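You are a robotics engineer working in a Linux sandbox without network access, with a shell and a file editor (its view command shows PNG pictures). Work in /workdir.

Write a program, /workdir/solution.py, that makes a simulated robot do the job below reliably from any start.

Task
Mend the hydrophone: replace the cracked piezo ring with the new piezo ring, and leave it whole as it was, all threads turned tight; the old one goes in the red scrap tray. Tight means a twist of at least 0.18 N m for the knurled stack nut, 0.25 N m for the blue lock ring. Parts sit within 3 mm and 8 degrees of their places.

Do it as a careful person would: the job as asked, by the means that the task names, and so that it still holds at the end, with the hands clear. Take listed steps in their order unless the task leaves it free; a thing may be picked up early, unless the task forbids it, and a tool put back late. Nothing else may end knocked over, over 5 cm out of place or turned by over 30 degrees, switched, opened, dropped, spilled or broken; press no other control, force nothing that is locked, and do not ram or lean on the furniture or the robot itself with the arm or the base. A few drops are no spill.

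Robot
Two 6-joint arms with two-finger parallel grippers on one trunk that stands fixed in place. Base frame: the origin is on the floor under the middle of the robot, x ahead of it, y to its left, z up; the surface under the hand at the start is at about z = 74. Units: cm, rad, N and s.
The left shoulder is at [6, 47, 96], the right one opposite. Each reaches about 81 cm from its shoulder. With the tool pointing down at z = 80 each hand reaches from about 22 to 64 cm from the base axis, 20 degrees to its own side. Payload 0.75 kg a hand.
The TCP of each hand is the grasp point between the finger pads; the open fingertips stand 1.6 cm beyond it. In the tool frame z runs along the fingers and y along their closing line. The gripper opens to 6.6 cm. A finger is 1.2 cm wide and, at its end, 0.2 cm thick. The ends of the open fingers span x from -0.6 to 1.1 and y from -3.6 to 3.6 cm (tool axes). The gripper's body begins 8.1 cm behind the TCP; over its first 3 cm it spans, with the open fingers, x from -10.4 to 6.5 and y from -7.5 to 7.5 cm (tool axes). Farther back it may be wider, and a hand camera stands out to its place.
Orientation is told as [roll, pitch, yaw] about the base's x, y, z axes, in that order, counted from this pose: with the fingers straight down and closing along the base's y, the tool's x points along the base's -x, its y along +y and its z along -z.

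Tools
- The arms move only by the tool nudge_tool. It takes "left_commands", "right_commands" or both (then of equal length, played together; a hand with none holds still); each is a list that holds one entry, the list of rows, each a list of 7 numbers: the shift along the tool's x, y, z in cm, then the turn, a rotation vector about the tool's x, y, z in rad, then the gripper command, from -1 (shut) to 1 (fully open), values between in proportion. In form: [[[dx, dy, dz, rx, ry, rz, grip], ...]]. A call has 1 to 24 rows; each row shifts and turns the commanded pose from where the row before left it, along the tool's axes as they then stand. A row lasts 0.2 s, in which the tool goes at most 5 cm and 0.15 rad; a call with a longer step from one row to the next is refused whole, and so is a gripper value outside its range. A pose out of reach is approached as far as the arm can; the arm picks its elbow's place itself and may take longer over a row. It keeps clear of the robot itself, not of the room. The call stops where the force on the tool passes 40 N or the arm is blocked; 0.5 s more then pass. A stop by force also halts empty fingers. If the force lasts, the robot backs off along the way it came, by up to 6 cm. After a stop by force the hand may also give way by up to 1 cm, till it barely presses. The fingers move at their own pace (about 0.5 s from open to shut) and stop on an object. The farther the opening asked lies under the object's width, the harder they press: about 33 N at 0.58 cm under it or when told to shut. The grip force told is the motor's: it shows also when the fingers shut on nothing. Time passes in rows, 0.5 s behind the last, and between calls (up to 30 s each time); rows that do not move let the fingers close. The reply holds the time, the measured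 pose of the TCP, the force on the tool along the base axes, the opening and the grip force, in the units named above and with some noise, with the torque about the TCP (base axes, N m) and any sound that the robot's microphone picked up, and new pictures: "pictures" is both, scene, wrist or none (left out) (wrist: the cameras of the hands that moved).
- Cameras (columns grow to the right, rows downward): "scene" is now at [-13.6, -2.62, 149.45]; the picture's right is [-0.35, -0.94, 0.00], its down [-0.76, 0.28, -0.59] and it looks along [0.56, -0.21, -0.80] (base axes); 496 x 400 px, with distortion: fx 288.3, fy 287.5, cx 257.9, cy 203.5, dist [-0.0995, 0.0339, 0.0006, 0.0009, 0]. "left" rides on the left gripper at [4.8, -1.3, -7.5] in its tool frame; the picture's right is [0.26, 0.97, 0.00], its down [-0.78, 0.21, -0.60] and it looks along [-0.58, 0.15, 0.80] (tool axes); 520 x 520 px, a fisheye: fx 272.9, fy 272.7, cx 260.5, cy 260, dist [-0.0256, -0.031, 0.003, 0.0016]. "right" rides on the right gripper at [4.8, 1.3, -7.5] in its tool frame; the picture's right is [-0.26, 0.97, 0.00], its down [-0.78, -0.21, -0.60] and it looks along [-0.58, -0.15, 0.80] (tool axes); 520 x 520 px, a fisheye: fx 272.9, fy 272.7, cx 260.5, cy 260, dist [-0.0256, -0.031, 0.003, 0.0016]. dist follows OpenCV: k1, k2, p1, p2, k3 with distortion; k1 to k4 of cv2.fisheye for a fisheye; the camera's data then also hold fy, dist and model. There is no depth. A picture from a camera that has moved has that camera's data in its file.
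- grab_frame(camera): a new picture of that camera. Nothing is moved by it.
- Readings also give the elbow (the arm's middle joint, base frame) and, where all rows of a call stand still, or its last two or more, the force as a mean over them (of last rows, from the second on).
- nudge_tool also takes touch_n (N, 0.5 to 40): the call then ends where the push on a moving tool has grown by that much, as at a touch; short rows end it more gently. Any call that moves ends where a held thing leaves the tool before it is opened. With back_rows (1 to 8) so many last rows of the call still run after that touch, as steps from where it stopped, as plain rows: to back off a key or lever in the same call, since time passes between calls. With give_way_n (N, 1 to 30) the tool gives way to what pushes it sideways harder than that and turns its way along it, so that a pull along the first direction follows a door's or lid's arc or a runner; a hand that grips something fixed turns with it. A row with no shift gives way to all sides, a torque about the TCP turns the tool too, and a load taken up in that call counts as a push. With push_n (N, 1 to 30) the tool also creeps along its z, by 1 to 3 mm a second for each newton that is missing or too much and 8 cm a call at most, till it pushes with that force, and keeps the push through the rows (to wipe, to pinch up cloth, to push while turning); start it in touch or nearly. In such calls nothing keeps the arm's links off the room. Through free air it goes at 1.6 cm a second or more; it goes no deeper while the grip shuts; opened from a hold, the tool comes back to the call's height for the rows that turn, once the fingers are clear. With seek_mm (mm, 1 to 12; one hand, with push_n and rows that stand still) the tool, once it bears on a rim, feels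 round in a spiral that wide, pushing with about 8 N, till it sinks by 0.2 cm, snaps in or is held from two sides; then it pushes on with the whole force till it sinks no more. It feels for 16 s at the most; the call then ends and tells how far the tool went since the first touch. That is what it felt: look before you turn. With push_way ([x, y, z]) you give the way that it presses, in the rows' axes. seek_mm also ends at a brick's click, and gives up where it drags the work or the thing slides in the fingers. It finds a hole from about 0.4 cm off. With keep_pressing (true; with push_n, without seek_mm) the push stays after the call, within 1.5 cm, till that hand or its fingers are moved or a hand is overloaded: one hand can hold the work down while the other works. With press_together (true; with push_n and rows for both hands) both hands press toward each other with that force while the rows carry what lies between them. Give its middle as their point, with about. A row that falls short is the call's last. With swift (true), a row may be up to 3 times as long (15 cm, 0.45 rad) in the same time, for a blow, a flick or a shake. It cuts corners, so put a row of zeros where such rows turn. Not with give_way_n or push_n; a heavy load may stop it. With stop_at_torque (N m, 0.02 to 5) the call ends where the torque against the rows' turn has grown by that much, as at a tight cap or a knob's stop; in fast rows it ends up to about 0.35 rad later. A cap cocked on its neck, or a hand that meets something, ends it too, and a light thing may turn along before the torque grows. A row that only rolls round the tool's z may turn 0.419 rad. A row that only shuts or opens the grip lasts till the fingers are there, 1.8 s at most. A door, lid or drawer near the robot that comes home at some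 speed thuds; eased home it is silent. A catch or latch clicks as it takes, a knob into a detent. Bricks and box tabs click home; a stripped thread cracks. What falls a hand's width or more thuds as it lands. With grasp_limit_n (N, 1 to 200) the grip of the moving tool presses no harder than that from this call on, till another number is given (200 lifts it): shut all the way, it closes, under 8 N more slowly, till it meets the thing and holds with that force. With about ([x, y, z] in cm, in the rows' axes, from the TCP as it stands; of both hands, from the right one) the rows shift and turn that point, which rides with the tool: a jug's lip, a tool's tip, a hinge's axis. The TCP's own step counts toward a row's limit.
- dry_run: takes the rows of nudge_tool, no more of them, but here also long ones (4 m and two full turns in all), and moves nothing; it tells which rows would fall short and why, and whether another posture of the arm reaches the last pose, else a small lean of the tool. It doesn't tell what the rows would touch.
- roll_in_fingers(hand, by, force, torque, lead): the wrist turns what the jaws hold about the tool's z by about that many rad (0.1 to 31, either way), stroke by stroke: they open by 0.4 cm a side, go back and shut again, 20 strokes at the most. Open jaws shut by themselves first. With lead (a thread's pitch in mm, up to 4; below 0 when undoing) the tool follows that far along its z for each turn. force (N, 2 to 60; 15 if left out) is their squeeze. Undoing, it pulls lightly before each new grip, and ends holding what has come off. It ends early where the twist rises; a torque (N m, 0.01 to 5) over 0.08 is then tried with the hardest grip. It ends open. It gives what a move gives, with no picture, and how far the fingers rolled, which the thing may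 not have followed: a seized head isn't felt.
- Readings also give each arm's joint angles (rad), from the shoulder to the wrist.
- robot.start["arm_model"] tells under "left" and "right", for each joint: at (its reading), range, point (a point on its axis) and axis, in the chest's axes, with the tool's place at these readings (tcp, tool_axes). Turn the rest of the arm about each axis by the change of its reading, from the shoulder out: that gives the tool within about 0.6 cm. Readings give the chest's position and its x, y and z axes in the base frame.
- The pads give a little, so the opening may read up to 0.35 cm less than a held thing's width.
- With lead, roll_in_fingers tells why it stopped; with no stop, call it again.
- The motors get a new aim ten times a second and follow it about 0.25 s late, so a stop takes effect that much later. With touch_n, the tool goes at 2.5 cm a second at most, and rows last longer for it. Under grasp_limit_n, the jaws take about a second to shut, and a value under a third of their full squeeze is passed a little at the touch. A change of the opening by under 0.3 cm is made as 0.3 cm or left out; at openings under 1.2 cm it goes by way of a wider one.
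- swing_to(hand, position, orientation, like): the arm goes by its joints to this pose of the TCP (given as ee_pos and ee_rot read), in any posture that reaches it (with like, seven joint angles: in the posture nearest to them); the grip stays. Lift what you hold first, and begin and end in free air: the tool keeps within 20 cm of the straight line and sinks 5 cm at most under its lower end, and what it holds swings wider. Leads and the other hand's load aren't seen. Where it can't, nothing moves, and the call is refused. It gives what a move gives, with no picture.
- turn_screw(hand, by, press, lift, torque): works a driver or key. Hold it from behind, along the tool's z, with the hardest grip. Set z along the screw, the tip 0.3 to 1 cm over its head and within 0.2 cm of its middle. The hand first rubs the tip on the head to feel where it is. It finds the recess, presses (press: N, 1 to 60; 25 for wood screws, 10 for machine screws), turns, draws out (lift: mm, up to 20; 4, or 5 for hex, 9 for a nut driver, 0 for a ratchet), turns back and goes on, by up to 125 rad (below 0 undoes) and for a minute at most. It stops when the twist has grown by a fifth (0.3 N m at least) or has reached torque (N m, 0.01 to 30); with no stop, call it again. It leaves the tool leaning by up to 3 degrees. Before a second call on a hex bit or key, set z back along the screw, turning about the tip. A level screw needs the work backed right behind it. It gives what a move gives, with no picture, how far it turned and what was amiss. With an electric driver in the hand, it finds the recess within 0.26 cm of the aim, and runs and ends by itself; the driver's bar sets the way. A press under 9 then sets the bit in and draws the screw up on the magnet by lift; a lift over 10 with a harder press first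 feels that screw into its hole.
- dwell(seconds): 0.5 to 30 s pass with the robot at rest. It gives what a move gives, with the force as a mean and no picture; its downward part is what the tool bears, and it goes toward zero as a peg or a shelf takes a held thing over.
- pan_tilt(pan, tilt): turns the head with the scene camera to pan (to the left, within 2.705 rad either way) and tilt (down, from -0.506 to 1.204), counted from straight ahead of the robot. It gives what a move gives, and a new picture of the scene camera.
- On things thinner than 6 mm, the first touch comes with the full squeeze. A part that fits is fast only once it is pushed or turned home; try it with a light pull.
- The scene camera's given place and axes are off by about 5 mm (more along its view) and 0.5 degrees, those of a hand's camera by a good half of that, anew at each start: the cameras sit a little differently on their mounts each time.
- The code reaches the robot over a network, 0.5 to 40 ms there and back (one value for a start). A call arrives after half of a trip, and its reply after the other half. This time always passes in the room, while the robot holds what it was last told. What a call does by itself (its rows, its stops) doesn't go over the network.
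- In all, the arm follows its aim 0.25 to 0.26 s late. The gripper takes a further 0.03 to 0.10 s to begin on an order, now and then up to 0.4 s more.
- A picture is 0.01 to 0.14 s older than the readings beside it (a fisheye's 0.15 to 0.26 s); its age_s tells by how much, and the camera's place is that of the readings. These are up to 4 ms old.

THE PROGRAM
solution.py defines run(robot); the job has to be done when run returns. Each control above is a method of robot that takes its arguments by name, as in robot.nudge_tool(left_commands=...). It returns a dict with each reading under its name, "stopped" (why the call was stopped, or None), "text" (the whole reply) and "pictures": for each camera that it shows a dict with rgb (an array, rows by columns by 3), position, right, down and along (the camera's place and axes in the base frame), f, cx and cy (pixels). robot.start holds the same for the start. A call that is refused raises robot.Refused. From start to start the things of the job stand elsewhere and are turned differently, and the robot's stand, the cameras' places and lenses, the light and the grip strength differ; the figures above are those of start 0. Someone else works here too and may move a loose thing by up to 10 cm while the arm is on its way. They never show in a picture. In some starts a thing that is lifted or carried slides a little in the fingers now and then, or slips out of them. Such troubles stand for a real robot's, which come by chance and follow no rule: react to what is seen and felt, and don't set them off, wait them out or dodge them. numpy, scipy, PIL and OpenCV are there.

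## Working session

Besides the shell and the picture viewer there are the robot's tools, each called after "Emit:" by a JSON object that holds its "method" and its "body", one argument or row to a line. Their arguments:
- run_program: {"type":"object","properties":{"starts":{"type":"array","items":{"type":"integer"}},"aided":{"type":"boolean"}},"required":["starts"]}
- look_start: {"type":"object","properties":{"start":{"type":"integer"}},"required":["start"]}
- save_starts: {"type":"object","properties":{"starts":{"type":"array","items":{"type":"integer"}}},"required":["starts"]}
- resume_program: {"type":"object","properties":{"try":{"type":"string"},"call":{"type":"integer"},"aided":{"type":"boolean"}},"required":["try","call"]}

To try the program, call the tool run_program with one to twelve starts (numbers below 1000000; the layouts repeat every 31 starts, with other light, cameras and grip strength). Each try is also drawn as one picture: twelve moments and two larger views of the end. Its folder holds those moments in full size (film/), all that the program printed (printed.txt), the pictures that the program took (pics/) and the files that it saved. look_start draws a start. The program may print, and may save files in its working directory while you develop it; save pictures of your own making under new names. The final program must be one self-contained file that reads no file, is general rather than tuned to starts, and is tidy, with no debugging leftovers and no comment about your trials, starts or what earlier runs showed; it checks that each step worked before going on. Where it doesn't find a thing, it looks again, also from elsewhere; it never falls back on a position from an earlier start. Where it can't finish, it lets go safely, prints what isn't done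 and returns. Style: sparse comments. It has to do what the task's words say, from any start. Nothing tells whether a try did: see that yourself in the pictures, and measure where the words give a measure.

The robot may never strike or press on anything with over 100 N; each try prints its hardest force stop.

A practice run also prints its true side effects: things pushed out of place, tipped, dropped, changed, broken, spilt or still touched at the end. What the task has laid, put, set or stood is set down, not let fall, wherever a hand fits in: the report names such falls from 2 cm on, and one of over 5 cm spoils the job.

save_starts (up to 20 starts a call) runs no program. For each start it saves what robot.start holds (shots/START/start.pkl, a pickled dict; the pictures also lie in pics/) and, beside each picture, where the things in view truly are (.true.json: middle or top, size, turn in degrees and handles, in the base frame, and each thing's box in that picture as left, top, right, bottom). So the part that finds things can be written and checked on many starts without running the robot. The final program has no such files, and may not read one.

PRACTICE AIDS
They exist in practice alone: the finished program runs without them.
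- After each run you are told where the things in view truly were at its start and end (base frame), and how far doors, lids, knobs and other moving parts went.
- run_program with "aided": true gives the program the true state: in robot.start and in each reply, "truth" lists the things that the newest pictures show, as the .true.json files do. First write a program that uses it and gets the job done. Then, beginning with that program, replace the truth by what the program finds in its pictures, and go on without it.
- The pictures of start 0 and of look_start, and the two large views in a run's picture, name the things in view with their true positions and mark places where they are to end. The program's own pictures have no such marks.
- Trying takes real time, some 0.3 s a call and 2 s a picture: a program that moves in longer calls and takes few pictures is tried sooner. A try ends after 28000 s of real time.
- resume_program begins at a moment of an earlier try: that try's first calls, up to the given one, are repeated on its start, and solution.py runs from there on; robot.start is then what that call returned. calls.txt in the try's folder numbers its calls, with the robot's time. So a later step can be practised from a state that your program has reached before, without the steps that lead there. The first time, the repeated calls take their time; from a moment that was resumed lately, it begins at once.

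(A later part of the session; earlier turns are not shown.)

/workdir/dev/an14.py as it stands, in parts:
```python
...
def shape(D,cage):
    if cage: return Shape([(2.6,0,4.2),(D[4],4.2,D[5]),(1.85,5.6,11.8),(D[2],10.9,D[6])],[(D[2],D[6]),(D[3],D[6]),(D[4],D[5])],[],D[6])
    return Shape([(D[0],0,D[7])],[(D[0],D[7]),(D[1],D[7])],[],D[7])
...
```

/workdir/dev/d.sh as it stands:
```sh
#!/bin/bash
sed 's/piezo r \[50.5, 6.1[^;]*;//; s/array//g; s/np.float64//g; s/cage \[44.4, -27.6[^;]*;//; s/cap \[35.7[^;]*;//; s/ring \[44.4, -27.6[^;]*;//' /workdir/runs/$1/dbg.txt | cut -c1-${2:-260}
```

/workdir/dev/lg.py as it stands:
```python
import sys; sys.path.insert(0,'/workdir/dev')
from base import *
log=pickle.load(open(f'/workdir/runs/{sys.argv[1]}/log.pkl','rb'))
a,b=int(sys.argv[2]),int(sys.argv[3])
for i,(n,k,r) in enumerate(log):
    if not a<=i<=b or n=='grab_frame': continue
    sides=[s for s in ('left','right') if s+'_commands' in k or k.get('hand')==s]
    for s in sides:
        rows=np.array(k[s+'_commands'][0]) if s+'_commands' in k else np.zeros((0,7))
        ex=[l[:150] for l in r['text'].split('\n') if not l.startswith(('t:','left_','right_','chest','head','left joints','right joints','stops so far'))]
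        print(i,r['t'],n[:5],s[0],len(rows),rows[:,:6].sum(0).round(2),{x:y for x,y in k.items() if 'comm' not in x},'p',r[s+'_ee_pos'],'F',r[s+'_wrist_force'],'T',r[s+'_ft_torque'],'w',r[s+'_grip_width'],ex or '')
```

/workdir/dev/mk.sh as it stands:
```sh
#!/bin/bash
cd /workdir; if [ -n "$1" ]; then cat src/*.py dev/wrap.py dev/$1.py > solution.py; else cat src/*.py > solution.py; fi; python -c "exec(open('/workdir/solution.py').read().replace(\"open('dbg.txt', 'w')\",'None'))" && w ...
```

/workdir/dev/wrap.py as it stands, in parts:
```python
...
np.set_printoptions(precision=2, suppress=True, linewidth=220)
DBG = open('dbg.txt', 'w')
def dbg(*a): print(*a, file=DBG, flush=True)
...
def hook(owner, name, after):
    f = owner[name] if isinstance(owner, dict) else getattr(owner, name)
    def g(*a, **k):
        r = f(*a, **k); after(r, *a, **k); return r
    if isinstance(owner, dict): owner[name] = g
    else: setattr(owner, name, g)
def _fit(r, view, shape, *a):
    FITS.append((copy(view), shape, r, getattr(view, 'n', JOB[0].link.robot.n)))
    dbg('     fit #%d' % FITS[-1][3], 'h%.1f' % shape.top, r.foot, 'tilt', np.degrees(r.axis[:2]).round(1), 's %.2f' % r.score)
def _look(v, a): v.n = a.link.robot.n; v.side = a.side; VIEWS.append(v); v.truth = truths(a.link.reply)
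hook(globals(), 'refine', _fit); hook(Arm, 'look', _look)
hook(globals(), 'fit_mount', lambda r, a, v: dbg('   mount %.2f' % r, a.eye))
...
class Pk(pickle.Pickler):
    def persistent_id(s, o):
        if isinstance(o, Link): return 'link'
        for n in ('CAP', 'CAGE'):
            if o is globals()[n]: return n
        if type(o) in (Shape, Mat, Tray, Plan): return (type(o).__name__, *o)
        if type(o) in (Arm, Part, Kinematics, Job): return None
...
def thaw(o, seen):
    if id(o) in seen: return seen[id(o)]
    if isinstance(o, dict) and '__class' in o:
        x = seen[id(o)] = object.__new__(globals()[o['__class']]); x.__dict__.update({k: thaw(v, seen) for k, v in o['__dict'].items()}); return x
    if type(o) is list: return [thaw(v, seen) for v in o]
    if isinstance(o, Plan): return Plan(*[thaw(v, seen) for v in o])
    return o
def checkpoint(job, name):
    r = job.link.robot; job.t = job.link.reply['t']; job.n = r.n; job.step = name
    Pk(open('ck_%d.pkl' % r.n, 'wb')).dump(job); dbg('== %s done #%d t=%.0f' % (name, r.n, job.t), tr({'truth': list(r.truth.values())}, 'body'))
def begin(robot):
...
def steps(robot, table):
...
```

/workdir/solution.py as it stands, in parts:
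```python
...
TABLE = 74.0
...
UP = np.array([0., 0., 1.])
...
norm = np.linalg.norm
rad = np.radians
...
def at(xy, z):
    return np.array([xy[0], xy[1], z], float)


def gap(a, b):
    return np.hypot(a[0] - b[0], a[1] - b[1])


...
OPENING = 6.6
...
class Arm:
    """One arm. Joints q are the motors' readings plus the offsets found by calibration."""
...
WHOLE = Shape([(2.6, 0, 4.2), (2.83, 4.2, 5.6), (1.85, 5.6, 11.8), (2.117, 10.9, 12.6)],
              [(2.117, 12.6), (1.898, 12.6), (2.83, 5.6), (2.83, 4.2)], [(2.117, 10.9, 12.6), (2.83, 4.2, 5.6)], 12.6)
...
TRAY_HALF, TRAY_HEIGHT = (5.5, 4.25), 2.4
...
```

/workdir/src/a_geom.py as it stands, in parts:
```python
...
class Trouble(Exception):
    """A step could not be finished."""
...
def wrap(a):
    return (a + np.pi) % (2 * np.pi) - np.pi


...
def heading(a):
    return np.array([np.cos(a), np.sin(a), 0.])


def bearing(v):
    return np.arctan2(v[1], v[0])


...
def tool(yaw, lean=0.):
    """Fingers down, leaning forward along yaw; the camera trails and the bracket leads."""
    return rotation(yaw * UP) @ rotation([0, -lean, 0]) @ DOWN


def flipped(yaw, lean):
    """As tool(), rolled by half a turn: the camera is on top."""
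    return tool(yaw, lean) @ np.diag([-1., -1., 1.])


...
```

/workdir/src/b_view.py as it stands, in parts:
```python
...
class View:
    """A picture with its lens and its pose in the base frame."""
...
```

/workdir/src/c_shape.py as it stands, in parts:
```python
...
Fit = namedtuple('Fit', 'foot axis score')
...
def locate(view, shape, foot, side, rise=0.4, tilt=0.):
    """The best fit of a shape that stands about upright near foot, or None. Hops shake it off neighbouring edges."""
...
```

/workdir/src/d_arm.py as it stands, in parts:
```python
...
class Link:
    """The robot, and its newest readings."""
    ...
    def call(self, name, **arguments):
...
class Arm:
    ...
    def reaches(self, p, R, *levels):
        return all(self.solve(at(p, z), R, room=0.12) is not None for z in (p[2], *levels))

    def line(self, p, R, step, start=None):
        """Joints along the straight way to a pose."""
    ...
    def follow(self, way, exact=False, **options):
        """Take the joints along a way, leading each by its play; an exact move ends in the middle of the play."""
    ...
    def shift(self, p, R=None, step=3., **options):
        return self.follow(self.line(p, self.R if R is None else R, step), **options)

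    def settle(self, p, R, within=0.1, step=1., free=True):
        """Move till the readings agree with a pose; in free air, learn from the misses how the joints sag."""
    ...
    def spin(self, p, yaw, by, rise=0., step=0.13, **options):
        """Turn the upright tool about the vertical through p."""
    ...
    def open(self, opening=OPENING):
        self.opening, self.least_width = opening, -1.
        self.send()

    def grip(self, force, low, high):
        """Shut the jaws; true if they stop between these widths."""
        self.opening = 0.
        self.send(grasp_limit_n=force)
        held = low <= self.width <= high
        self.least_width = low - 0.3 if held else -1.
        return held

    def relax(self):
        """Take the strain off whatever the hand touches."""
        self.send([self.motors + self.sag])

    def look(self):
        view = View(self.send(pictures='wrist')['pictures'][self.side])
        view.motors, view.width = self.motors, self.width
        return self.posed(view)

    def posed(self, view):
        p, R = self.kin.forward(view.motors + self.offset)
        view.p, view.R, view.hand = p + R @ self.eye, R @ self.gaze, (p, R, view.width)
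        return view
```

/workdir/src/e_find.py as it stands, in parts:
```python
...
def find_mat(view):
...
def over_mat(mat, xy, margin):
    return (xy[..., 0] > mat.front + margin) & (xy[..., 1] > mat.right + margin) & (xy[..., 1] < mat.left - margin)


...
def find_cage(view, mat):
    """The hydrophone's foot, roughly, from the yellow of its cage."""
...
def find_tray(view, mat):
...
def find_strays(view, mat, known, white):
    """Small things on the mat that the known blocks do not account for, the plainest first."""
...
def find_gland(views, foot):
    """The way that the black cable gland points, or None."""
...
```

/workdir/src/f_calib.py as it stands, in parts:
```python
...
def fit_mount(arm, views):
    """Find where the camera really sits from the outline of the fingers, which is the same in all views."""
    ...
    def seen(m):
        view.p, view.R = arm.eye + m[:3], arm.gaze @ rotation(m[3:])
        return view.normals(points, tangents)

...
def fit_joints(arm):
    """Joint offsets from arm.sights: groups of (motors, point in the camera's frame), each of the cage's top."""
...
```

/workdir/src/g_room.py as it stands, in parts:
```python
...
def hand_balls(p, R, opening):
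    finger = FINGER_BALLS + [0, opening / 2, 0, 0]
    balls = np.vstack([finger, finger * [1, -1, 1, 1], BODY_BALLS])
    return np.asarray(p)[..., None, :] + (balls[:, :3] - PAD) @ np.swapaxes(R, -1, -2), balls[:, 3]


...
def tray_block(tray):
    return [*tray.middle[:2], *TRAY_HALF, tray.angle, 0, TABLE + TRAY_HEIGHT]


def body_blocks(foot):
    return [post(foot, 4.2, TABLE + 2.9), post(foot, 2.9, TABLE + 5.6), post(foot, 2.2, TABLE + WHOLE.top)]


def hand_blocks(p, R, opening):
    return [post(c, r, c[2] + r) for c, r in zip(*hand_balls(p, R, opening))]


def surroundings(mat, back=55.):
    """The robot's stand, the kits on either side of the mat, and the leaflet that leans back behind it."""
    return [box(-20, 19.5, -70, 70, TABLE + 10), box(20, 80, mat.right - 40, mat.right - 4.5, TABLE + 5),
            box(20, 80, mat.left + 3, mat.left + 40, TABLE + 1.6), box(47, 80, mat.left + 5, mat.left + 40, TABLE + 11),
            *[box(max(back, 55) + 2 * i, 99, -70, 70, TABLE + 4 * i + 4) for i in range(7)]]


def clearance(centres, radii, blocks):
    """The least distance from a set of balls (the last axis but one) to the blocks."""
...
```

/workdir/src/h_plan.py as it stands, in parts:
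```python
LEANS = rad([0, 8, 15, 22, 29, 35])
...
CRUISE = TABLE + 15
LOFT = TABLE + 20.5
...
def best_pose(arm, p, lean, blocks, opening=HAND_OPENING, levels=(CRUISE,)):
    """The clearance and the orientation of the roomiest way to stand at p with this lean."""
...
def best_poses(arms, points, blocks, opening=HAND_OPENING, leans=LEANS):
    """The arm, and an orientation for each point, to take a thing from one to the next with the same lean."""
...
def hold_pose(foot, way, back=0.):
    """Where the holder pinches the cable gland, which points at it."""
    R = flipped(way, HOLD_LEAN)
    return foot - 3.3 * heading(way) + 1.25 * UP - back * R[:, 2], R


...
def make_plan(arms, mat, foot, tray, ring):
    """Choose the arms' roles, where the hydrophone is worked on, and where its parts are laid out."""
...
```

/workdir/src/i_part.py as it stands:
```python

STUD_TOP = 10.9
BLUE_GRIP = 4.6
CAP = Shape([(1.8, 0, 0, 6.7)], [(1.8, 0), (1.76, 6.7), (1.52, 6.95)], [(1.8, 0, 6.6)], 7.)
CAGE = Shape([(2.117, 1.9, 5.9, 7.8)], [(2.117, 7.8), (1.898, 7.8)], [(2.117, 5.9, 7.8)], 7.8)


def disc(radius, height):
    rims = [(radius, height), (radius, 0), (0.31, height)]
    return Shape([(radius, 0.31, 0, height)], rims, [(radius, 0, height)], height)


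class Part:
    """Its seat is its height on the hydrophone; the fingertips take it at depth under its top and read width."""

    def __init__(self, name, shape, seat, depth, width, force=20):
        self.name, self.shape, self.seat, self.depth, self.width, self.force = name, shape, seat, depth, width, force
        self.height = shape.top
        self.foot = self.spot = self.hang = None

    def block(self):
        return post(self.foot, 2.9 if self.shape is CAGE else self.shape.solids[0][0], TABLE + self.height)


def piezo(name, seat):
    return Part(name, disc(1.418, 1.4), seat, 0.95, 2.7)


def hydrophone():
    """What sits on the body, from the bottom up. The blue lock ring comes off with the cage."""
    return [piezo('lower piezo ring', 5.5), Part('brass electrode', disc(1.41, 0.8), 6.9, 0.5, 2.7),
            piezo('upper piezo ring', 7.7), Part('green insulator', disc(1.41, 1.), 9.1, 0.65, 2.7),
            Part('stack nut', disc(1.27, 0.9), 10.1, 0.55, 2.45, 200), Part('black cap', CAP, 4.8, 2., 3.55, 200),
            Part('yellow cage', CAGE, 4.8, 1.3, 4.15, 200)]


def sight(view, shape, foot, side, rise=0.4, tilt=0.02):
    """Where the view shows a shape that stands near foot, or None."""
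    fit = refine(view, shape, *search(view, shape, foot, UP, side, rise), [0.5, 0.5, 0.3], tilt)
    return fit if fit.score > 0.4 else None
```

```bash
cd /workdir && python - <<'E'
s=open('src/g_room.py').read()
s=s.replace('''def body_blocks(foot):''','''def tray_walls(tray):
    (a, b), top = TRAY_HALF, TABLE + TRAY_HEIGHT
    return [[*(tray.middle + d * heading(tray.angle + turn))[:2], 0.15, length, tray.angle + turn, 0, top]
            for d, length, turn in ((a, b, 0), (b, a, np.pi / 2), (a, b, np.pi), (b, a, -np.pi / 2))]


def body_blocks(foot):''')
open('src/g_room.py','w').write(s)

s=open('src/i_part.py').read()
s=s[:s.index('\n\ndef sight(')]
s=s.replace('''STUD_TOP = 10.9
BLUE_GRIP = 4.6
''','''STUD_TOP = 10.9
CAP_TOP = 11.8
# The level at which it is gripped when tight, pitch, turns, the widths that the jaws read on it, twist to give it.
Thread = namedtuple('Thread', 'level pitch turns widths twist')
NUT_THREAD = Thread(10.45, 0.1, 6.75, (2.2, 2.58), 0.28)
RING_THREAD = Thread(4.6, 0.2, 3., (5.3, 5.9), 0.38)
''')
s=s.replace('''    def __init__(self, name, shape, seat, depth, width, force=20):
        self.name, self.shape, self.seat, self.depth, self.width, self.force = name, shape, seat, depth, width, force
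        self.height = shape.top
        self.foot = self.spot = self.hang = None
''','''    def __init__(self, name, shape, seat, depth, width, force=200, thread=None):
        self.name, self.shape, self.seat, self.depth, self.width = name, shape, seat, depth, width
        self.force, self.thread, self.height, self.opening = force, thread, shape.top, width + 1.7
        self.foot = self.spot = self.hang = None
        self.undone = 0.
''')
s=s.replace("seat, 0.95, 2.7)","seat, 0.95, 2.7, 20)")
s=s[:s.index("    return [piezo('lower")]+'''    return [piezo('lower piezo ring', 5.5), Part('brass electrode', disc(1.41, 0.8), 6.9, 0.5, 2.7, 20),
            piezo('upper piezo ring', 7.7), Part('green insulator', disc(1.41, 1.), 9.1, 0.65, 2.7, 20),
            Part('stack nut', disc(1.27, 0.9), 10.1, 0.55, 2.45, thread=NUT_THREAD),
            Part('black cap', CAP, 4.8, 2., 3.55), Part('yellow cage', CAGE, 4.8, 1.3, 4.15, thread=RING_THREAD)]
'''
open('src/i_part.py','w').write(s)
E
cat > src/j_job.py <<'E'


HEAD_LOOKS = [(0., 0.93), (-0.3, 0.85), (0.2, 1.05)]
# Looks at the cage for calibration: height over it, turn of the hand, distance in front of it.
FIRST_LOOKS = [(7, 0, 0), (7, 1.2, 0), (11, 0.5, 4), (8, -0.5, 3), (6, -1.2, 0)]
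ROUND_LOOKS = [(4.5, -2.7, 0), (4.5, -1.35, 0), (10, -0.4, 3), (4.5, 0, 0), (4.5, 1.35, 0), (4.5, 2.7, 0)]
# The same for the holder: height, turn, distance, lean.
SIDE_LOOKS = [(8, 0, 9, 0.55), (4, 0.3, 7, 0.7), (4, -0.3, 7, 0.6), (6, 0.1, 12, 0.9), (3, 0, 6, 0.77)]


class Bench:
    """Where things are, and how the arms get about between them."""

    def __init__(self, robot):
        self.link = Link(robot)
        self.arms = [Arm(self.link, side) for side in ('left', 'right')]
        self.stack, self.new = hydrophone(), piezo('new piezo ring', None)
        self.lying = []
        self.mat = self.tray = self.foot = self.worker = self.holder = self.way = None
        self.holding = False

    def blocks(self, back=0., but=None):
        blocks = surroundings(self.mat, back) + body_blocks(self.foot) + tray_walls(self.tray)
        if self.holding:
            blocks += hand_blocks(*hold_pose(self.foot, self.way), 1.2)
        return blocks + [part.block() for part in self.lying if part is not but and part.foot is not None]

    def rise(self, arm):
        if arm.p[2] < CRUISE - 0.7:
            arm.shift(at(arm.p, CRUISE))

    def go_home(self, arm):
        arm.go(at((30, 40 * np.sign(arm.kin.shoulder[1])), TABLE + 28), tool(0), CRUISE)

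    def go(self, arm, p, R, level=CRUISE):
        """The other arm makes way, unless it holds the hydrophone."""
        for other in self.arms:
            if other is not arm and not (self.holding and other is self.holder):
                self.go_home(other)
        arm.go(p, R, level)

    def nearest_arm(self, point):
        free = [arm for arm in self.arms if not (self.holding and arm is self.holder)]
        return min(free, key=lambda arm: gap(arm.kin.shoulder, point) + 25 * (not arm.sights))

    def look_at(self, point, height=17.):
        """A view of a place on the bench, from as nearly above it as an arm gets."""
        arm = self.nearest_arm(point)
        for lean in rad(np.arange(0, 61, 10)):
            R = tool(arm.facing(point), lean)
            p = at(point, TABLE) - height / np.cos(lean) * R[:, 2]
            while self.holding and clearance(*hand_balls(p, R, OPENING), self.blocks()) < 3 and p[2] < TABLE + 35:
                p = p + UP
            if arm.reaches(p, R):
                arm.opening = OPENING
                self.go(arm, p, R, max(LOFT, p[2]) if self.holding else CRUISE)
                return arm.look()
        return None

    def searching(self, *hints):
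        """Views of these places, then of the whole mat."""
        places = [(x, y) for x in (38, 56) for y in np.linspace(self.mat.right + 9, self.mat.left - 9, 3)]
        for place in [*hints, *sorted(places, key=lambda place: gap(place, hints[0]))]:
            view = self.look_at(at(place, TABLE))
            if view:
                yield view

    def survey(self):
        """The mat, the hydrophone and the tray, roughly, from the head; gives that view."""
        for arm in self.arms:
            self.go_home(arm)
        for pan, tilt in HEAD_LOOKS:
            view = View(self.link.call('pan_tilt', pan=pan, tilt=tilt)['pictures']['scene'])
            mat = find_mat(view)
            foot, tray = (find_cage(view, mat), find_tray(view, mat)) if mat else (None, None)
            if foot is not None and tray:
                self.mat, self.foot, self.tray = mat, foot, tray
                return view
        raise Trouble('the hydrophone and the scrap tray are not both in sight')

    def see_tray(self):
        for view in self.searching(self.tray.middle, self.tray.middle):
            tray = find_tray(view, self.mat)
            if tray and gap(tray.middle, self.tray.middle) < 3.5:
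                self.tray = tray
                return
            self.tray = tray or self.tray
        raise Trouble('the scrap tray is not in sight')

    def seek(self, part, *hints):
        """Find a part that lies somewhere on the mat."""
        known = body_blocks(self.foot) + [tray_block(self.tray)]
        known += [other.block() for other in self.lying if other is not part and other.foot is not None]
        if self.holding:
            known += hand_blocks(*hold_pose(self.foot, self.way), 1.2)
        for view in self.searching(*hints):
            places = find_strays(view, self.mat, known, part is self.new)
            fits = [locate(view, part.shape, place, 1.5, 0.8) for place in places[:5] if gap(place, view.p) < 45]
            fits = [fit for fit in fits if fit and fit.score > 0.45]
            if fits:
                part.foot = at(max(fits, key=lambda fit: fit.score).foot, TABLE)
                return
        raise Trouble(f'the {part.name} is not in sight')

    def calibrate(self, arm, poses):
        """Look at the cage from these poses and fit the arm to what it saw; gives the hydrophone's foot, or None."""
        views, foot, before, arm.opening = [], None, arm.offset, OPENING
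        for p, R in poses:
            self.go(arm, p, R)
            views.append(arm.look())
        if not arm.sights:
            fit_mount(arm, views)
        arm.sights.append([])
        for wide in (True, False, False):
            arm.sights[-1] = []
            for view in map(arm.posed, views):
                guess = find_cage(view, self.mat) if wide else foot
                fit = guess is not None and locate(view, WHOLE, guess, *((3, 1.6, 0.14) if wide else (0.8, 0.6, 0.04)))
                if fit:
                    arm.sights[-1].append((view.motors, (fit.foot + WHOLE.top * fit.axis - view.p) @ view.R))
            if len(arm.sights[-1]) < 3:
                break
            foot, misses = fit_joints(arm)
            if not wide and (misses < 2).sum() >= max(4, len(views) - 1):
                return foot, [arm.posed(view) for view in views]
        arm.sights.pop()
        arm.offset = before
        return None, views

    def calibrate_from_above(self, arm, looks):
        for _ in range(3):
            poses, facing = [], arm.facing(self.foot)
            for height, turn, distance in looks:
                p, R = self.foot + (WHOLE.top + height) * UP - distance * heading(facing + turn), tool(facing + turn)
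                nearer = (p - back * heading(facing) for back in range(40))
                poses.append((next(p for p in nearer if arm.reaches(p, R)), R))
            foot, views = self.calibrate(arm, poses)
            if foot is not None:
                self.foot = foot
                return views
            tray = self.tray
            self.survey()
            self.tray = tray
        raise Trouble('the hydrophone could not be measured')

    def side_pose(self, height, turn, distance, lean):
        p = self.foot + (WHOLE.top + height) * UP - distance * heading(self.way + turn)
        return p, flipped(self.way + turn, lean)

    def see_hydrophone(self, arm, foot):
        """Where the hydrophone stands in a new view, and that view."""
        view = arm.look()
        fit = locate(view, WHOLE, foot, 1.6, 0.4, 0.02)
        if not fit or fit.score < 0.45:
            raise Trouble('the hydrophone is not where it was')
        return fit.foot + WHOLE.top * (fit.axis - UP), view

    def find_all(self):
        scene = self.survey()
        hints = find_strays(scene, self.mat, body_blocks(self.foot) + [tray_block(self.tray)], True)
        self.calibrate_from_above(self.nearest_arm(self.foot), FIRST_LOOKS)
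        self.see_tray()
        self.seek(self.new, *hints[:3], self.foot)
        self.lying = [self.new]
E
cat > src/k_job.py <<'E'


class Handling(Bench):
    """Moving the whole hydrophone and loose parts."""

    def __init__(self, robot):
        super().__init__(robot)
        self.plan = self.origin = self.holder_foot = self.held = None
        self.turned = 0.

    def take_body(self, R):
        """Take the whole hydrophone by its lock ring; gives the way from its foot to the fingertips."""
        arm = self.worker
        arm.opening = OPENING
        self.go(arm, self.foot + (WHOLE.top + 3.5) * UP, R)
        foot = self.see_hydrophone(arm, self.foot)[0]
        self.foot = at(foot, TABLE)
        p = foot + RING_THREAD.level * UP + 0.3 * R[:, 2] * [1, 1, 0]
        arm.settle(p + 8.5 * UP, R, 0.4)
        arm.shift(p + 1.5 * UP, R, 2.)
        arm.settle(p, R, 0.2, free=False)
        if not arm.grip(200, *RING_THREAD.widths):
            raise Trouble('the hydrophone could not be gripped')
        return p - self.foot

    def let_body_go(self, hold):
        self.foot = at(self.worker.p - hold, TABLE)
        self.worker.relax()
        self.worker.open()
        self.rise(self.worker)

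    def drag(self, route):
        arm, blocks = self.worker, surroundings(self.mat, max(p[0] for p in route) + 5)
        points = [at(p, TABLE + RING_THREAD.level) for p in route]
        choices = [tool(arm.facing(route[1]) + swing, lean) for lean in LEANS for swing in rad([0, 20, -20, 40, -40])]
        R = next((R for R in choices if clearance(*hand_balls(points, R, OPENING), blocks).min() > 0.5
                  and all(arm.reaches(p, R, CRUISE + 1.5) for p in points)), None)
        if R is None:
            raise Trouble('the hydrophone is out of reach')
        hold = self.take_body(R)
        way = arm.line(route[1] + hold, R, 0.6)
        arm.follow(way + arm.line(route[2] + hold, R, 0.6, way[-1]))
        self.let_body_go(hold)

    def swivel(self, by):
        yaw = self.worker.facing(self.foot) - by / 2
        hold = self.take_body(tool(yaw))
        self.worker.spin(self.foot + hold, yaw, by)
        self.turned += by
        self.let_body_go(hold)

    def choose_station(self):
        while True:
            self.plan = make_plan(self.arms, self.mat, self.foot, self.tray, self.new.foot)
            self.worker, self.holder, self.way = self.plan.worker, self.plan.holder, self.plan.heading
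            if self.worker.sights:
                break
            self.calibrate_from_above(self.worker, FIRST_LOOKS)
        self.origin = self.foot if self.origin is None else self.origin
        for part, spot in zip([*self.stack[::-1], self.new], self.plan.spots):
            part.spot = spot

    def bring_to_station(self):
        """Slide the hydrophone to where both hands reach it, with its cable gland toward the holder."""
        arm = self.worker
        if gap(self.foot, self.plan.station) > 0.7:
            self.drag(self.plan.route)
        gland = find_gland(self.calibrate_from_above(arm, ROUND_LOOKS), self.foot)
        for _ in range(3):
            if gland is None or abs(wrap(self.way + np.pi - gland)) < 0.09:
                break
            self.swivel(wrap(self.way + np.pi - gland))
            self.go(arm, self.foot + (WHOLE.top + 3) * UP - 2 * heading(self.way), tool(self.way))
            foot, view = self.see_hydrophone(arm, self.foot)
            self.foot = at(foot, TABLE)
            gland = find_gland([view], self.foot)
        if gland is None or abs(wrap(self.way + np.pi - gland)) > 0.15 or gap(self.foot, self.plan.station) > 1.8:
            raise Trouble('the hydrophone does not stand as planned')
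        self.way = wrap(gland + np.pi)
        poses = [(p, R) for p, R in (self.side_pose(*look) for look in SIDE_LOOKS)
                 if self.holder.reaches(p, R) and clearance(*hand_balls(p, R, OPENING), self.blocks()) > 2]
        self.holder_foot = self.calibrate(self.holder, poses)[0]
        if self.holder_foot is None or gap(self.holder_foot, self.foot) > 2.5:
            raise Trouble('the holding hand could not measure the hydrophone')

    def hold(self):
        """Pinch the cable gland, so that the body can neither turn nor lift."""
        arm = self.holder
        for _ in range(3):
            arm.opening = 3.3
            self.go(arm, *hold_pose(self.holder_foot, self.way, 4.5))
            arm.settle(*hold_pose(self.holder_foot, self.way, 2), 0.2)
            arm.settle(*hold_pose(self.holder_foot, self.way), 0.25, free=False)
            if arm.grip(200, 0.9, 1.7):
                arm.relax()
                self.holding = True
                return
            arm.open(3.3)
            arm.shift(*hold_pose(self.holder_foot, self.way, 4.5))
        raise Trouble('the cable gland could not be gripped')

    def unhold(self):
        arm = self.holder
        self.go_home(self.worker)
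        arm.relax()
        arm.open(3.3)
        arm.shift(arm.p - 4.5 * arm.R[:, 2], step=1.5)
        self.holding = False
        self.go_home(arm)

    def grasp(self, arm, part, R):
        """Shut the fingers on a part that has just been seen."""
        p = part.foot + (part.height - part.depth) * UP + 0.4 * R[:, 2] * [1, 1, 0]
        if arm.p[2] > p[2] + part.depth:
            arm.settle(p + (part.depth + 0.6) * UP, R, 0.25, 2.5)
        arm.settle(p, R, 0.13, free=False)
        if not arm.grip(part.force, part.width - 0.3, part.width + 0.3):
            arm.open(part.opening)
            return False
        part.hang, self.held = (part.foot - arm.p) @ arm.R * [1, 0, 1], (arm, part)
        return True

    def pick(self, arm, part, R):
        """Take a lying part; false if it is not there."""
        arm.opening = part.opening
        for side in (2.2, 1.):
            self.go(arm, part.foot + (part.height + 3.5) * UP, R)
            fit = locate(arm.look(), part.shape, part.foot, side, 0.8)
            if not fit:
                return False
            off, part.foot = norm(fit.foot - part.foot), fit.foot
            if off < 1.2:
                break
        if not self.grasp(arm, part, R):
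            return False
        self.lying.remove(part)
        return True

    def lay(self, spot, R):
        arm, part = self.held
        p = spot - R @ part.hang
        self.go(arm, p + 1.5 * UP, R, TABLE + 14.5 - part.hang @ R[2])
        arm.settle(p + 1.2 * UP, R, 0.35)
        arm.shift(p - 0.25 * UP, R, 0.5)
        part.foot = at(arm.p + arm.R @ part.hang, spot[2])
        arm.open(part.opening)
        self.held = None
        self.lying.append(part)

    def passage(self, part, *points):
        """An arm and its orientations to take a part between points, or (None, None)."""
        arms = [self.worker] if self.holding else [self.worker, self.holder]
        grips = [p + (part.height - part.depth) * UP for p in points]
        return best_poses(arms, grips, self.blocks(max(p[0] for p in points) + 3, part), part.opening)

    def relay(self, part, spot):
        """A free place from which the other arm can take the part on."""
        places = np.array([at((x, y), TABLE) for x in np.arange(26, 52, 2.) for y in np.arange(-20, 21, 2.)])
        blocks = self.blocks(but=part) + [tray_block(self.tray)]
        places = places[over_mat(self.mat, places, 4) & (clearance(places[:, None], 3, blocks) > 1.5)]
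        for place in sorted(places, key=lambda p: max(gap(p, arm.kin.shoulder) for arm in self.arms)):
            if self.passage(part, part.foot, place)[0] and self.passage(part, place, spot)[0]:
                return place
        raise Trouble(f'the {part.name} cannot be handed over')

    def carry(self, part, spot):
        for _ in range(5):
            goal, (arm, poses) = spot, self.passage(part, part.foot, spot)
            if not arm and self.holding:
                self.unhold()
                continue
            if not arm:
                goal = self.relay(part, spot)
                arm, poses = self.passage(part, part.foot, goal)
            if not self.pick(arm, part, poses[0]):
                self.seek(part, part.foot)
                continue
            self.lay(goal, poses[1])
            if goal is spot:
                return
        raise Trouble(f'the {part.name} could not be moved')
E
cat > src/l_job.py <<'E'


class Job(Handling):
    """The work on the hydrophone itself."""

    @property
    def square(self):
        """The yaw at which the working hand is clear of the holding one at any height."""
        ahead = self.worker.facing(self.foot)
        return ahead + wrap(self.way + np.pi - ahead)

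    def window(self, thread):
        middle, half = (self.square, 0.39) if thread is RING_THREAD else (self.worker.facing(self.foot), 2.5)
        return middle - half, middle + half

    def stroke(self, part, first, last, step, **options):
        """Take hold of a threaded part with the hand at one yaw and turn it to another; the jaws stay shut."""
        arm, thread = self.worker, part.thread
        p = self.foot + (thread.level + thread.pitch * min(part.undone, thread.turns)) * UP
        arm.opening, arm.least_width = min(OPENING, thread.widths[1] + 1.2), -1.
        yaw = self.yaw()
        if arm.p[2] > p[2] + 1:
            arm.settle(p + (2 if thread is RING_THREAD else 1.2) * UP, tool(yaw), 0.25, 2.)
            arm.settle(p, tool(yaw), 0.25, free=False)
        arm.spin(p, yaw, first - yaw, step=0.35)
        arm.settle(p, tool(first), 0.25 if thread is RING_THREAD else 0.15, free=False)
        if not arm.grip(200, *thread.widths):
            raise Trouble(f'the {part.name} could not be gripped to turn it')
        reply = arm.spin(p, first, last - first, thread.pitch * (last - first) / (2 * np.pi), step, **options)
        part.undone += (self.yaw() - first) / (2 * np.pi)
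        return reply

    def yaw(self):
        ahead = self.worker.facing(self.foot)
        return ahead + wrap(bearing(-self.worker.R[:, 0]) - ahead)

    def unscrew(self, part, turns):
        first, last = self.window(part.thread)
        count = int(np.ceil(turns * 2 * np.pi / (last - first)))
        for _ in range(count):
            self.stroke(part, last - turns * 2 * np.pi / count, last, 0.13 if part.undone < 0.3 else 0.27)

    def draw_off(self, part, most):
        """Pull the gripped part up; false if it holds fast."""
        arm = self.worker
        p, R = at(self.foot, arm.p[2]), tool(self.yaw())
        for pull in np.arange(0.8, most + 0.01, 0.4):
            arm.shift(p + pull * UP, R, 0.3)
            if arm.p[2] - p[2] > pull - 0.4:
                top = TABLE + (CAP_TOP + 0.6 if part.shape is CAGE else STUD_TOP)
                arm.shift(at(p, top + 1 + part.hang[2]), R, 0.8)
                return True
        arm.shift(p, R, 0.3)
        arm.open(part.opening)
        self.held = None
        return False

    def see_top(self, part):
        """Look at the topmost part on the hydrophone; gives its fit, or None."""
        arm = self.worker
        arm.opening = part.opening
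        self.go(arm, self.foot + (max(STUD_TOP, part.seat + part.height) + 2.5) * UP, tool(self.square))
        return locate(arm.look(), part.shape, self.foot + part.seat * UP, 1.)

    def take_off(self, part):
        arm, fit = self.worker, self.see_top(part)
        if not fit:
            raise Trouble(f'the {part.name} is not in sight')
        self.foot = at(fit.foot + part.height * fit.axis, TABLE)
        part.foot = self.foot + part.seat * UP
        if part.thread:
            self.unscrew(part, max(0.7, part.thread.turns + 0.35 - part.undone))
        if part.thread is NUT_THREAD:
            part.hang, self.held = np.array([0, 0, part.height - part.depth]), (arm, part)
        else:
            if part.thread:
                arm.open()
                arm.shift(self.foot + (WHOLE.top - 1) * UP, tool(self.square))
            if not self.grasp(arm, part, tool(self.square)):
                raise Trouble(f'the {part.name} could not be gripped')
        if not self.draw_off(part, 3.2 if part.shape is CAP else 0.8):
            raise Trouble(f'the {part.name} does not come off')
        self.stack.remove(part)
        R = best_pose(arm, part.spot + (part.height - part.depth) * UP, 0., self.blocks(), part.opening)[1]
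        self.lay(part.spot, R)
E
python - <<'E'
s=open('/workdir/dev/wrap.py').read()
s=s.replace("""def _fit(r, view, shape, *a):
""","""def _fit(r, view, shape, foot, *a):
    if r is None: r = Fit(foot, UP, 0.)
""").replace("hook(globals(), 'refine', _fit)","hook(globals(), 'locate', _fit)")
s=s.replace("for n in ('CAP', 'CAGE'):","for n in ('CAP', 'CAGE', 'NUT_THREAD', 'RING_THREAD'):")
s=s.replace("""    if type(o) is list: return""","""    if type(o) is tuple: return tuple(thaw(v, seen) for v in o)
    if type(o) is list: return""")
s=s.replace("dbg('== %s done #%d t=%.0f' % (name, r.n, job.t),","dbg('== %s done #%d t=%.0f real %.0f calls %.0f' % (name, r.n, job.t, time.time() - T0, sum(x[2].get('wall', 0) for x in r.log)),")
s=s.replace("DBG = open","T0 = time.time()\nDBG = open")
open('/workdir/dev/wrap.py','w').write(s)
E
cat > dev/g1.py <<'E'
def around(j):
    a = j.worker; a.opening = OPENING
    for z, y, d in ((13.5, 0, 0), (16.5, 0, 0), (14.5, 0, 4.4), (13.5, np.pi / 2, 0), (13.5, np.pi, -4)):
        y = a.facing(j.foot) + wrap(j.way + np.pi + y - a.facing(j.foot)); p = j.foot + z * UP + d * heading(y)
        if a.reaches(p, tool(y)): j.go(a, p, tool(y)); a.look()
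    j.holder.look()
def run(robot):
    T = [('find', Job.find_all), ('choose', Job.choose_station), ('station', Job.bring_to_station), ('stage', lambda j: j.carry(j.new, j.new.spot)), ('hold', Job.hold)]
    T += [('off%d' % i, lambda j: j.take_off(j.stack[-1])) for i in range(2)] + [('around', around)]
    T += [('off%d' % i, lambda j: j.take_off(j.stack[-1])) for i in range(2, 7)] + [('bare', around)]
    steps(robot, T)
E
dev/mk.sh g1
```

```text
1455 solution.py
```

Emit:
{"method": "run_program", "body": {
  "starts": [1],
  "aided": true
}}

```text
start 1: the program ran to its end; ended at 386 s after 241 calls; force stops 0; side effects: hy body is still touched; picture: runs/031_start1/film.png
truly, at the start (base frame, cm): hydrophone body middle [45.4, -7.0, 79.5], turned -87.0 degrees; piezo ring middle [50.5, 6.1, 74.7], turned 87.0 degrees; yellow guard cage middle [44.7, -7.0, 82.7], turned -87.0 degrees; black hydrophone cap middle [44.7, -7.0, 82.3], turned -87.0 degrees; blue lock ring middle [44.7, -7.0, 78.9], turned -87.0 degrees; red scrap tray top [39.5, 2.8, 74.4], turned -177.0 degrees; red scrap tray middle [39.5, 2.8, 75.2], turned -177.0 degrees; yellow jack plug middle [33.1, 26.9, 74.7], turned 177.0 degrees; red jack plug middle [36.8, 26.9, 74.7], turned 177.0 degrees; white jack plug middle [29.4, 26.9, 74.7], turned 177.0 degrees; blue jack plug middle [40.5, 26.9, 74.7], turned 177.0 degrees; green jack plug middle [44.2, 26.9, 74.7], turned 177.0 degrees; microphone foot middle [38.1, -42.9, 76.4], turned -105.0 degrees; microphone foot middle [31.1, -42.9, 76.4], turned -80.0 degrees; microphone foot middle [45.1, -42.9, 76.4], turned -65.0 degrees; hydrophone leaflet middle [71.8, -10.1, 87.3], turned -97.0 degrees
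truly, at the end (base frame, cm): hydrophone body middle [43.7, -8.4, 79.5], turned 69.0 degrees; piezo ring middle [39.6, -31.0, 74.7], turned 28.0 degrees; yellow guard cage middle [44.4, -8.6, 82.7], turned 68.0 degrees; black hydrophone cap middle [44.4, -8.7, 82.3], turned 69.0 degrees; blue lock ring middle [44.4, -8.6, 79.5], turned -172.0 degrees; red scrap tray top [39.5, 2.8, 74.4], turned -177.0 degrees; red scrap tray middle [39.5, 2.8, 75.2], turned -177.0 degrees; hydrophone leaflet middle [71.8, -10.1, 87.3], turned -97.0 degrees; red jack plug middle [36.8, 26.9, 74.7], turned 177.0 degrees; yellow jack plug middle [33.1, 26.9, 74.7], turned 177.0 degrees; microphone foot middle [38.1, -42.9, 76.4], turned -105.0 degrees; white jack plug middle [29.4, 26.9, 74.7], turned 177.0 degrees; microphone foot middle [45.1, -42.9, 76.4], turned -65.0 degrees; microphone foot middle [31.1, -42.9, 76.4], turned -80.0 degrees; pink piezo washer middle [38.1, -51.1, 74.4], turned -90.0 degrees; pink piezo washer middle [45.1, -51.1, 74.4], turned -90.0 degrees
f%d' % i, lambda j: j.take_off(j.stack[-1])) for i in range(2)] + [('around', around)]
                                  ~~~~~~~~~~^^^^^^^^^^^^^
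  File "solution.py", line 1351, in take_off
    raise Trouble(f'the {part.name} does not come off')
<run_path>.Trouble: the yellow cage does not come off
```

```bash
cd /workdir; dev/d.sh 031_start1 200 | grep -v "fit #.*h12.6" | awk '!/grip #/ || NR%3==0' | head -90; python dev/lg.py 031_start1 232 241 | cut -c1-200
```

```text
   tray Tray(middle=([39.42,  3.45, 74.  ]), angle=np.float32(0.045423258)) 
   strays [50.75  7.   74.  ] [ 52.75 -23.    74.  ] [ 48.5 -27.5  74. ] [ 39.   -11.25  74.  ]
   mount 1.00 [ 4.43  1.38 -8.96]
   joints right [44.74 -7.18 74.  ] [0.5 0.8 0.3 0.4 0.8] [ 0.   -0.17 -0.12 -0.06  0.29  0.5 ]
   joints right [44.68 -7.17 74.  ] [0.5 0.8 0.3 0.5 0.8] [ 0.   -0.14 -0.14  0.04  0.33  0.55]
   tray Tray(middle=([39.76,  2.86, 74.  ]), angle=np.float32(0.058755822)) tray [39.5, 2.8, 75.2] y-177 t0
   strays [50.5  6.  74. ] [58.25 -6.25 74.  ]
     fit #17 h1.4 [50.61  6.1  73.56] tilt [-0.3 -0.4] s 0.81
     fit #17 h1.4 [58.25 -6.25 74.  ] tilt [0. 0.] s 0.00
== find done #17 t=27 real 42 calls 36 body [45.4, -7.0, 79.5] y-87 t0
   plan right [44.  -8.5 74. ] -20 1.0 via [44.34 -7.83 74.  ] spots [ 49.75 -16.  ] [ 49.75 -24.75] [ 48.5 -31. ] [ 43.5  -22.25] [ 43.5  -27.25] [ 39.75 -17.25] [ 38.5  -22.25] [ 39.75 -31.  ]
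== choose done #17 t=27 real 42 calls 36 body [45.4, -7.0, 79.5] y-87 t0
   joints right [44.04 -7.85 74.  ] [0.9 0.6 0.3 1.4 1.4] [ 0.   -0.26  0.11  0.08 -0.12  0.73]
   joints right [44.07 -7.84 74.  ] [1.  0.7 0.4 1.3 0.9 1.5] [ 0.   -0.26  0.09  0.07 -0.14  0.84]
   gland 4 body [44.8, -7.8, 79.5] y-86 t0
   gland 158 body [43.5, -8.1, 79.5] y69 t0
   mount 0.96 [ 4.17 -1.28 -8.81]
   joints left [43.71 -9.22 74.  ] [0.3 0.3 0.3 0.2 0.3] [-0.   -0.23 -0.04  2.55 -0.37 -0.9 ]
   joints left [43.71 -9.22 74.  ] [0.3 0.3 0.3 0.2 0.2] [-0.   -0.24 -0.04  2.54 -0.37 -0.87]
== station done #67 t=105 real 163 calls 143 body [43.5, -8.1, 79.5] y69 t0
     fit #69 h1.4 [50.22  5.2  73.81] tilt [-1.1  0.3] s 0.69
   grip #78 l [50.45  5.03 74.61] yaw -27 F [-2.4, 1.7, 0.7] T [-0.06, -0.05, 0.03] w 2.65
     fit #87 h1.4 [30.16 -3.9  74.  ] tilt [0. 0.] s 0.00
   strays [33.5  -8.75 74.  ] [ 52.75 -23.5   74.  ] [ 56.75 -28.25  74.  ]
     fit #89 h1.4 [33.07 -9.   73.87] tilt [-0.2  0. ] s 0.79
     fit #89 h1.4 [ 52.75 -23.5   74.  ] tilt [0. 0.] s 0.00
     fit #89 h1.4 [ 57.94 -28.91  74.25] tilt [-0.  -0.1] s 0.38
     fit #91 h1.4 [33.08 -8.95 73.85] tilt [-0.7 -0.7] s 0.80
== stage done #101 t=172 real 230 calls 207 body [43.5, -8.1, 79.5] y69 t0
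   grip #112 l [40.61 -8.07 75.57] yaw 159 F [-0.8, 0.0, 0.1] T [0.08, 0.02, 0.12] w 1.55
== hold done #113 t=193 real 250 calls 226 body [43.6, -8.2, 79.5] y70 t0
     fit #115 h7.8 [44.59 -8.67 79.01] tilt [-1.6  1.4] s 0.66
   grip #119 r [44.33 -8.49 78.62] yaw 136 F [0.7, 0.6, 1.9] T [-0.21, 0.36, 0.11] w 5.6
   grip #129 r [44.34 -8.64 78.63] yaw 135 F [-5.5, -5.4, 1.2] T [0.02, 0.11, 0.09] w 5.6
   grip #141 r [44.43 -8.56 78.77] yaw 135 F [1.4, 0.9, 0.7] T [0.01, 0.0, 0.01] w 5.6
   grip #152 r [44.4  -8.66 78.75] yaw 135 F [-7.3, -8.9, 1.2] T [0.2, -0.13, 0.08] w 5.6
   grip #164 r [44.38 -8.66 78.82] yaw 136 F [6.5, 5.5, 1.9] T [-0.39, 0.44, -0.01] w 5.6
   grip #177 r [44.36 -8.61 78.93] yaw 136 F [-2.6, -2.6, 0.2] T [-0.02, 0.23, 0.07] w 5.58
   grip #192 r [44.35 -8.61 78.98] yaw 135 F [4.3, 3.5, -0.1] T [-0.12, -0.05, 0.02] w 5.55
   grip #206 r [44.37 -8.67 79.21] yaw 135 F [-1.4, -2.5, 4.0] T [-0.39, 0.22, 0.0] w 5.53
   grip #221 r [44.4  -8.72 79.05] yaw 135 F [-4.9, -5.7, -0.1] T [0.33, -0.22, 0.06] w 5.53
   grip #238 r [44.39 -8.72 85.4 ] yaw 158 F [-8.0, -8.1, -0.4] T [0.08, -0.09, 0.05] w 4.2
Traceback (most recent call last):
  File "solution.py", line 1440, in steps
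    f(job); checkpoint(job, name)
    ~^^^^^
  File "solution.py", line 1453, in <lambda>
    T += [('off%d' % i, lambda j: j.take_off(j.stack[-1])) for i in range(2)] + [('around', around)]
                                  ~~~~~~~~~~^^^^^^^^^^^^^
  File "solution.py", line 1351, in take_off
    raise Trouble(f'the {part.name} does not come off')
<run_path>.Trouble: the yellow cage does not come off

real 822 s
232 374.1 nudge r 3 [ 0.29  0.61 -0.41  0.   -0.   -0.78] {'swift': True} p [44.05, -8.7, 80.57] F [6.3, 7.6, 0.9] T [-0.15, -0.02, -0.05] w 5.53 
233 375.8 nudge r 1 [0. 0. 0. 0. 0. 0.] {} p [43.98, -8.78, 80.57] F [-2.3, -2.8, -0.7] T [0.07, -0.02, -0.02] w 6.6 
234 377.2 nudge r 4 [-0.27 -0.68 -6.69  0.01  0.    0.39] {} p [43.85, -8.79, 86.56] F [0.5, 0.0, -3.3] T [-0.01, -0.06, 0.09] w 6.6 
235 378.5 nudge r 4 [ 0.12  0.27  1.14 -0.01 -0.01 -0.  ] {} p [43.89, -8.71, 86.59] F [-1.0, -1.7, -1.0] T [0.03, -0.01, 0.05] w 6.6 
236 379.8 nudge r 4 [-0.    0.02 -0.   -0.   -0.   -0.  ] {} p [43.87, -8.72, 86.72] F [-6.4, -7.2, -0.4] T [0.07, -0.04, 0.01] w 6.6 
237 381.1 nudge r 4 [ 0.   -0.02 -0.    0.    0.    0.  ] {} p [43.93, -8.67, 86.65] F [-6.3, -6.8, -0.3] T [0.11, -0.06, 0.04] w 6.6 
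238 382.6 nudge r 1 [0. 0. 0. 0. 0. 0.] {'grasp_limit_n': 200} p [44.04, -8.62, 86.8] F [-8.0, -8.1, -0.4] T [0.08, -0.09, 0.05] w 4.2 
239 383.7 nudge r 3 [-0.1  -0.21 -1.67  0.01  0.    0.  ] {} p [43.92, -8.57, 87.13] F [1.3, 1.0, -4.8] T [0.15, -0.06, 0.0] w 4.2 
240 384.6 nudge r 2 [ 0.16  0.2   1.85 -0.02 -0.01 -0.  ] {} p [44.03, -8.48, 86.93] F [-2.0, -2.4, 1.5] T [-0.01, 0.08, -0.09] w 4.2 
241 385.5 nudge r 1 [0. 0. 0. 0. 0. 0.] {} p [44.13, -8.41, 86.9] F [0.1, -0.8, 1.4] T [-0.05, 0.07, -0.06] w 5.8 
```

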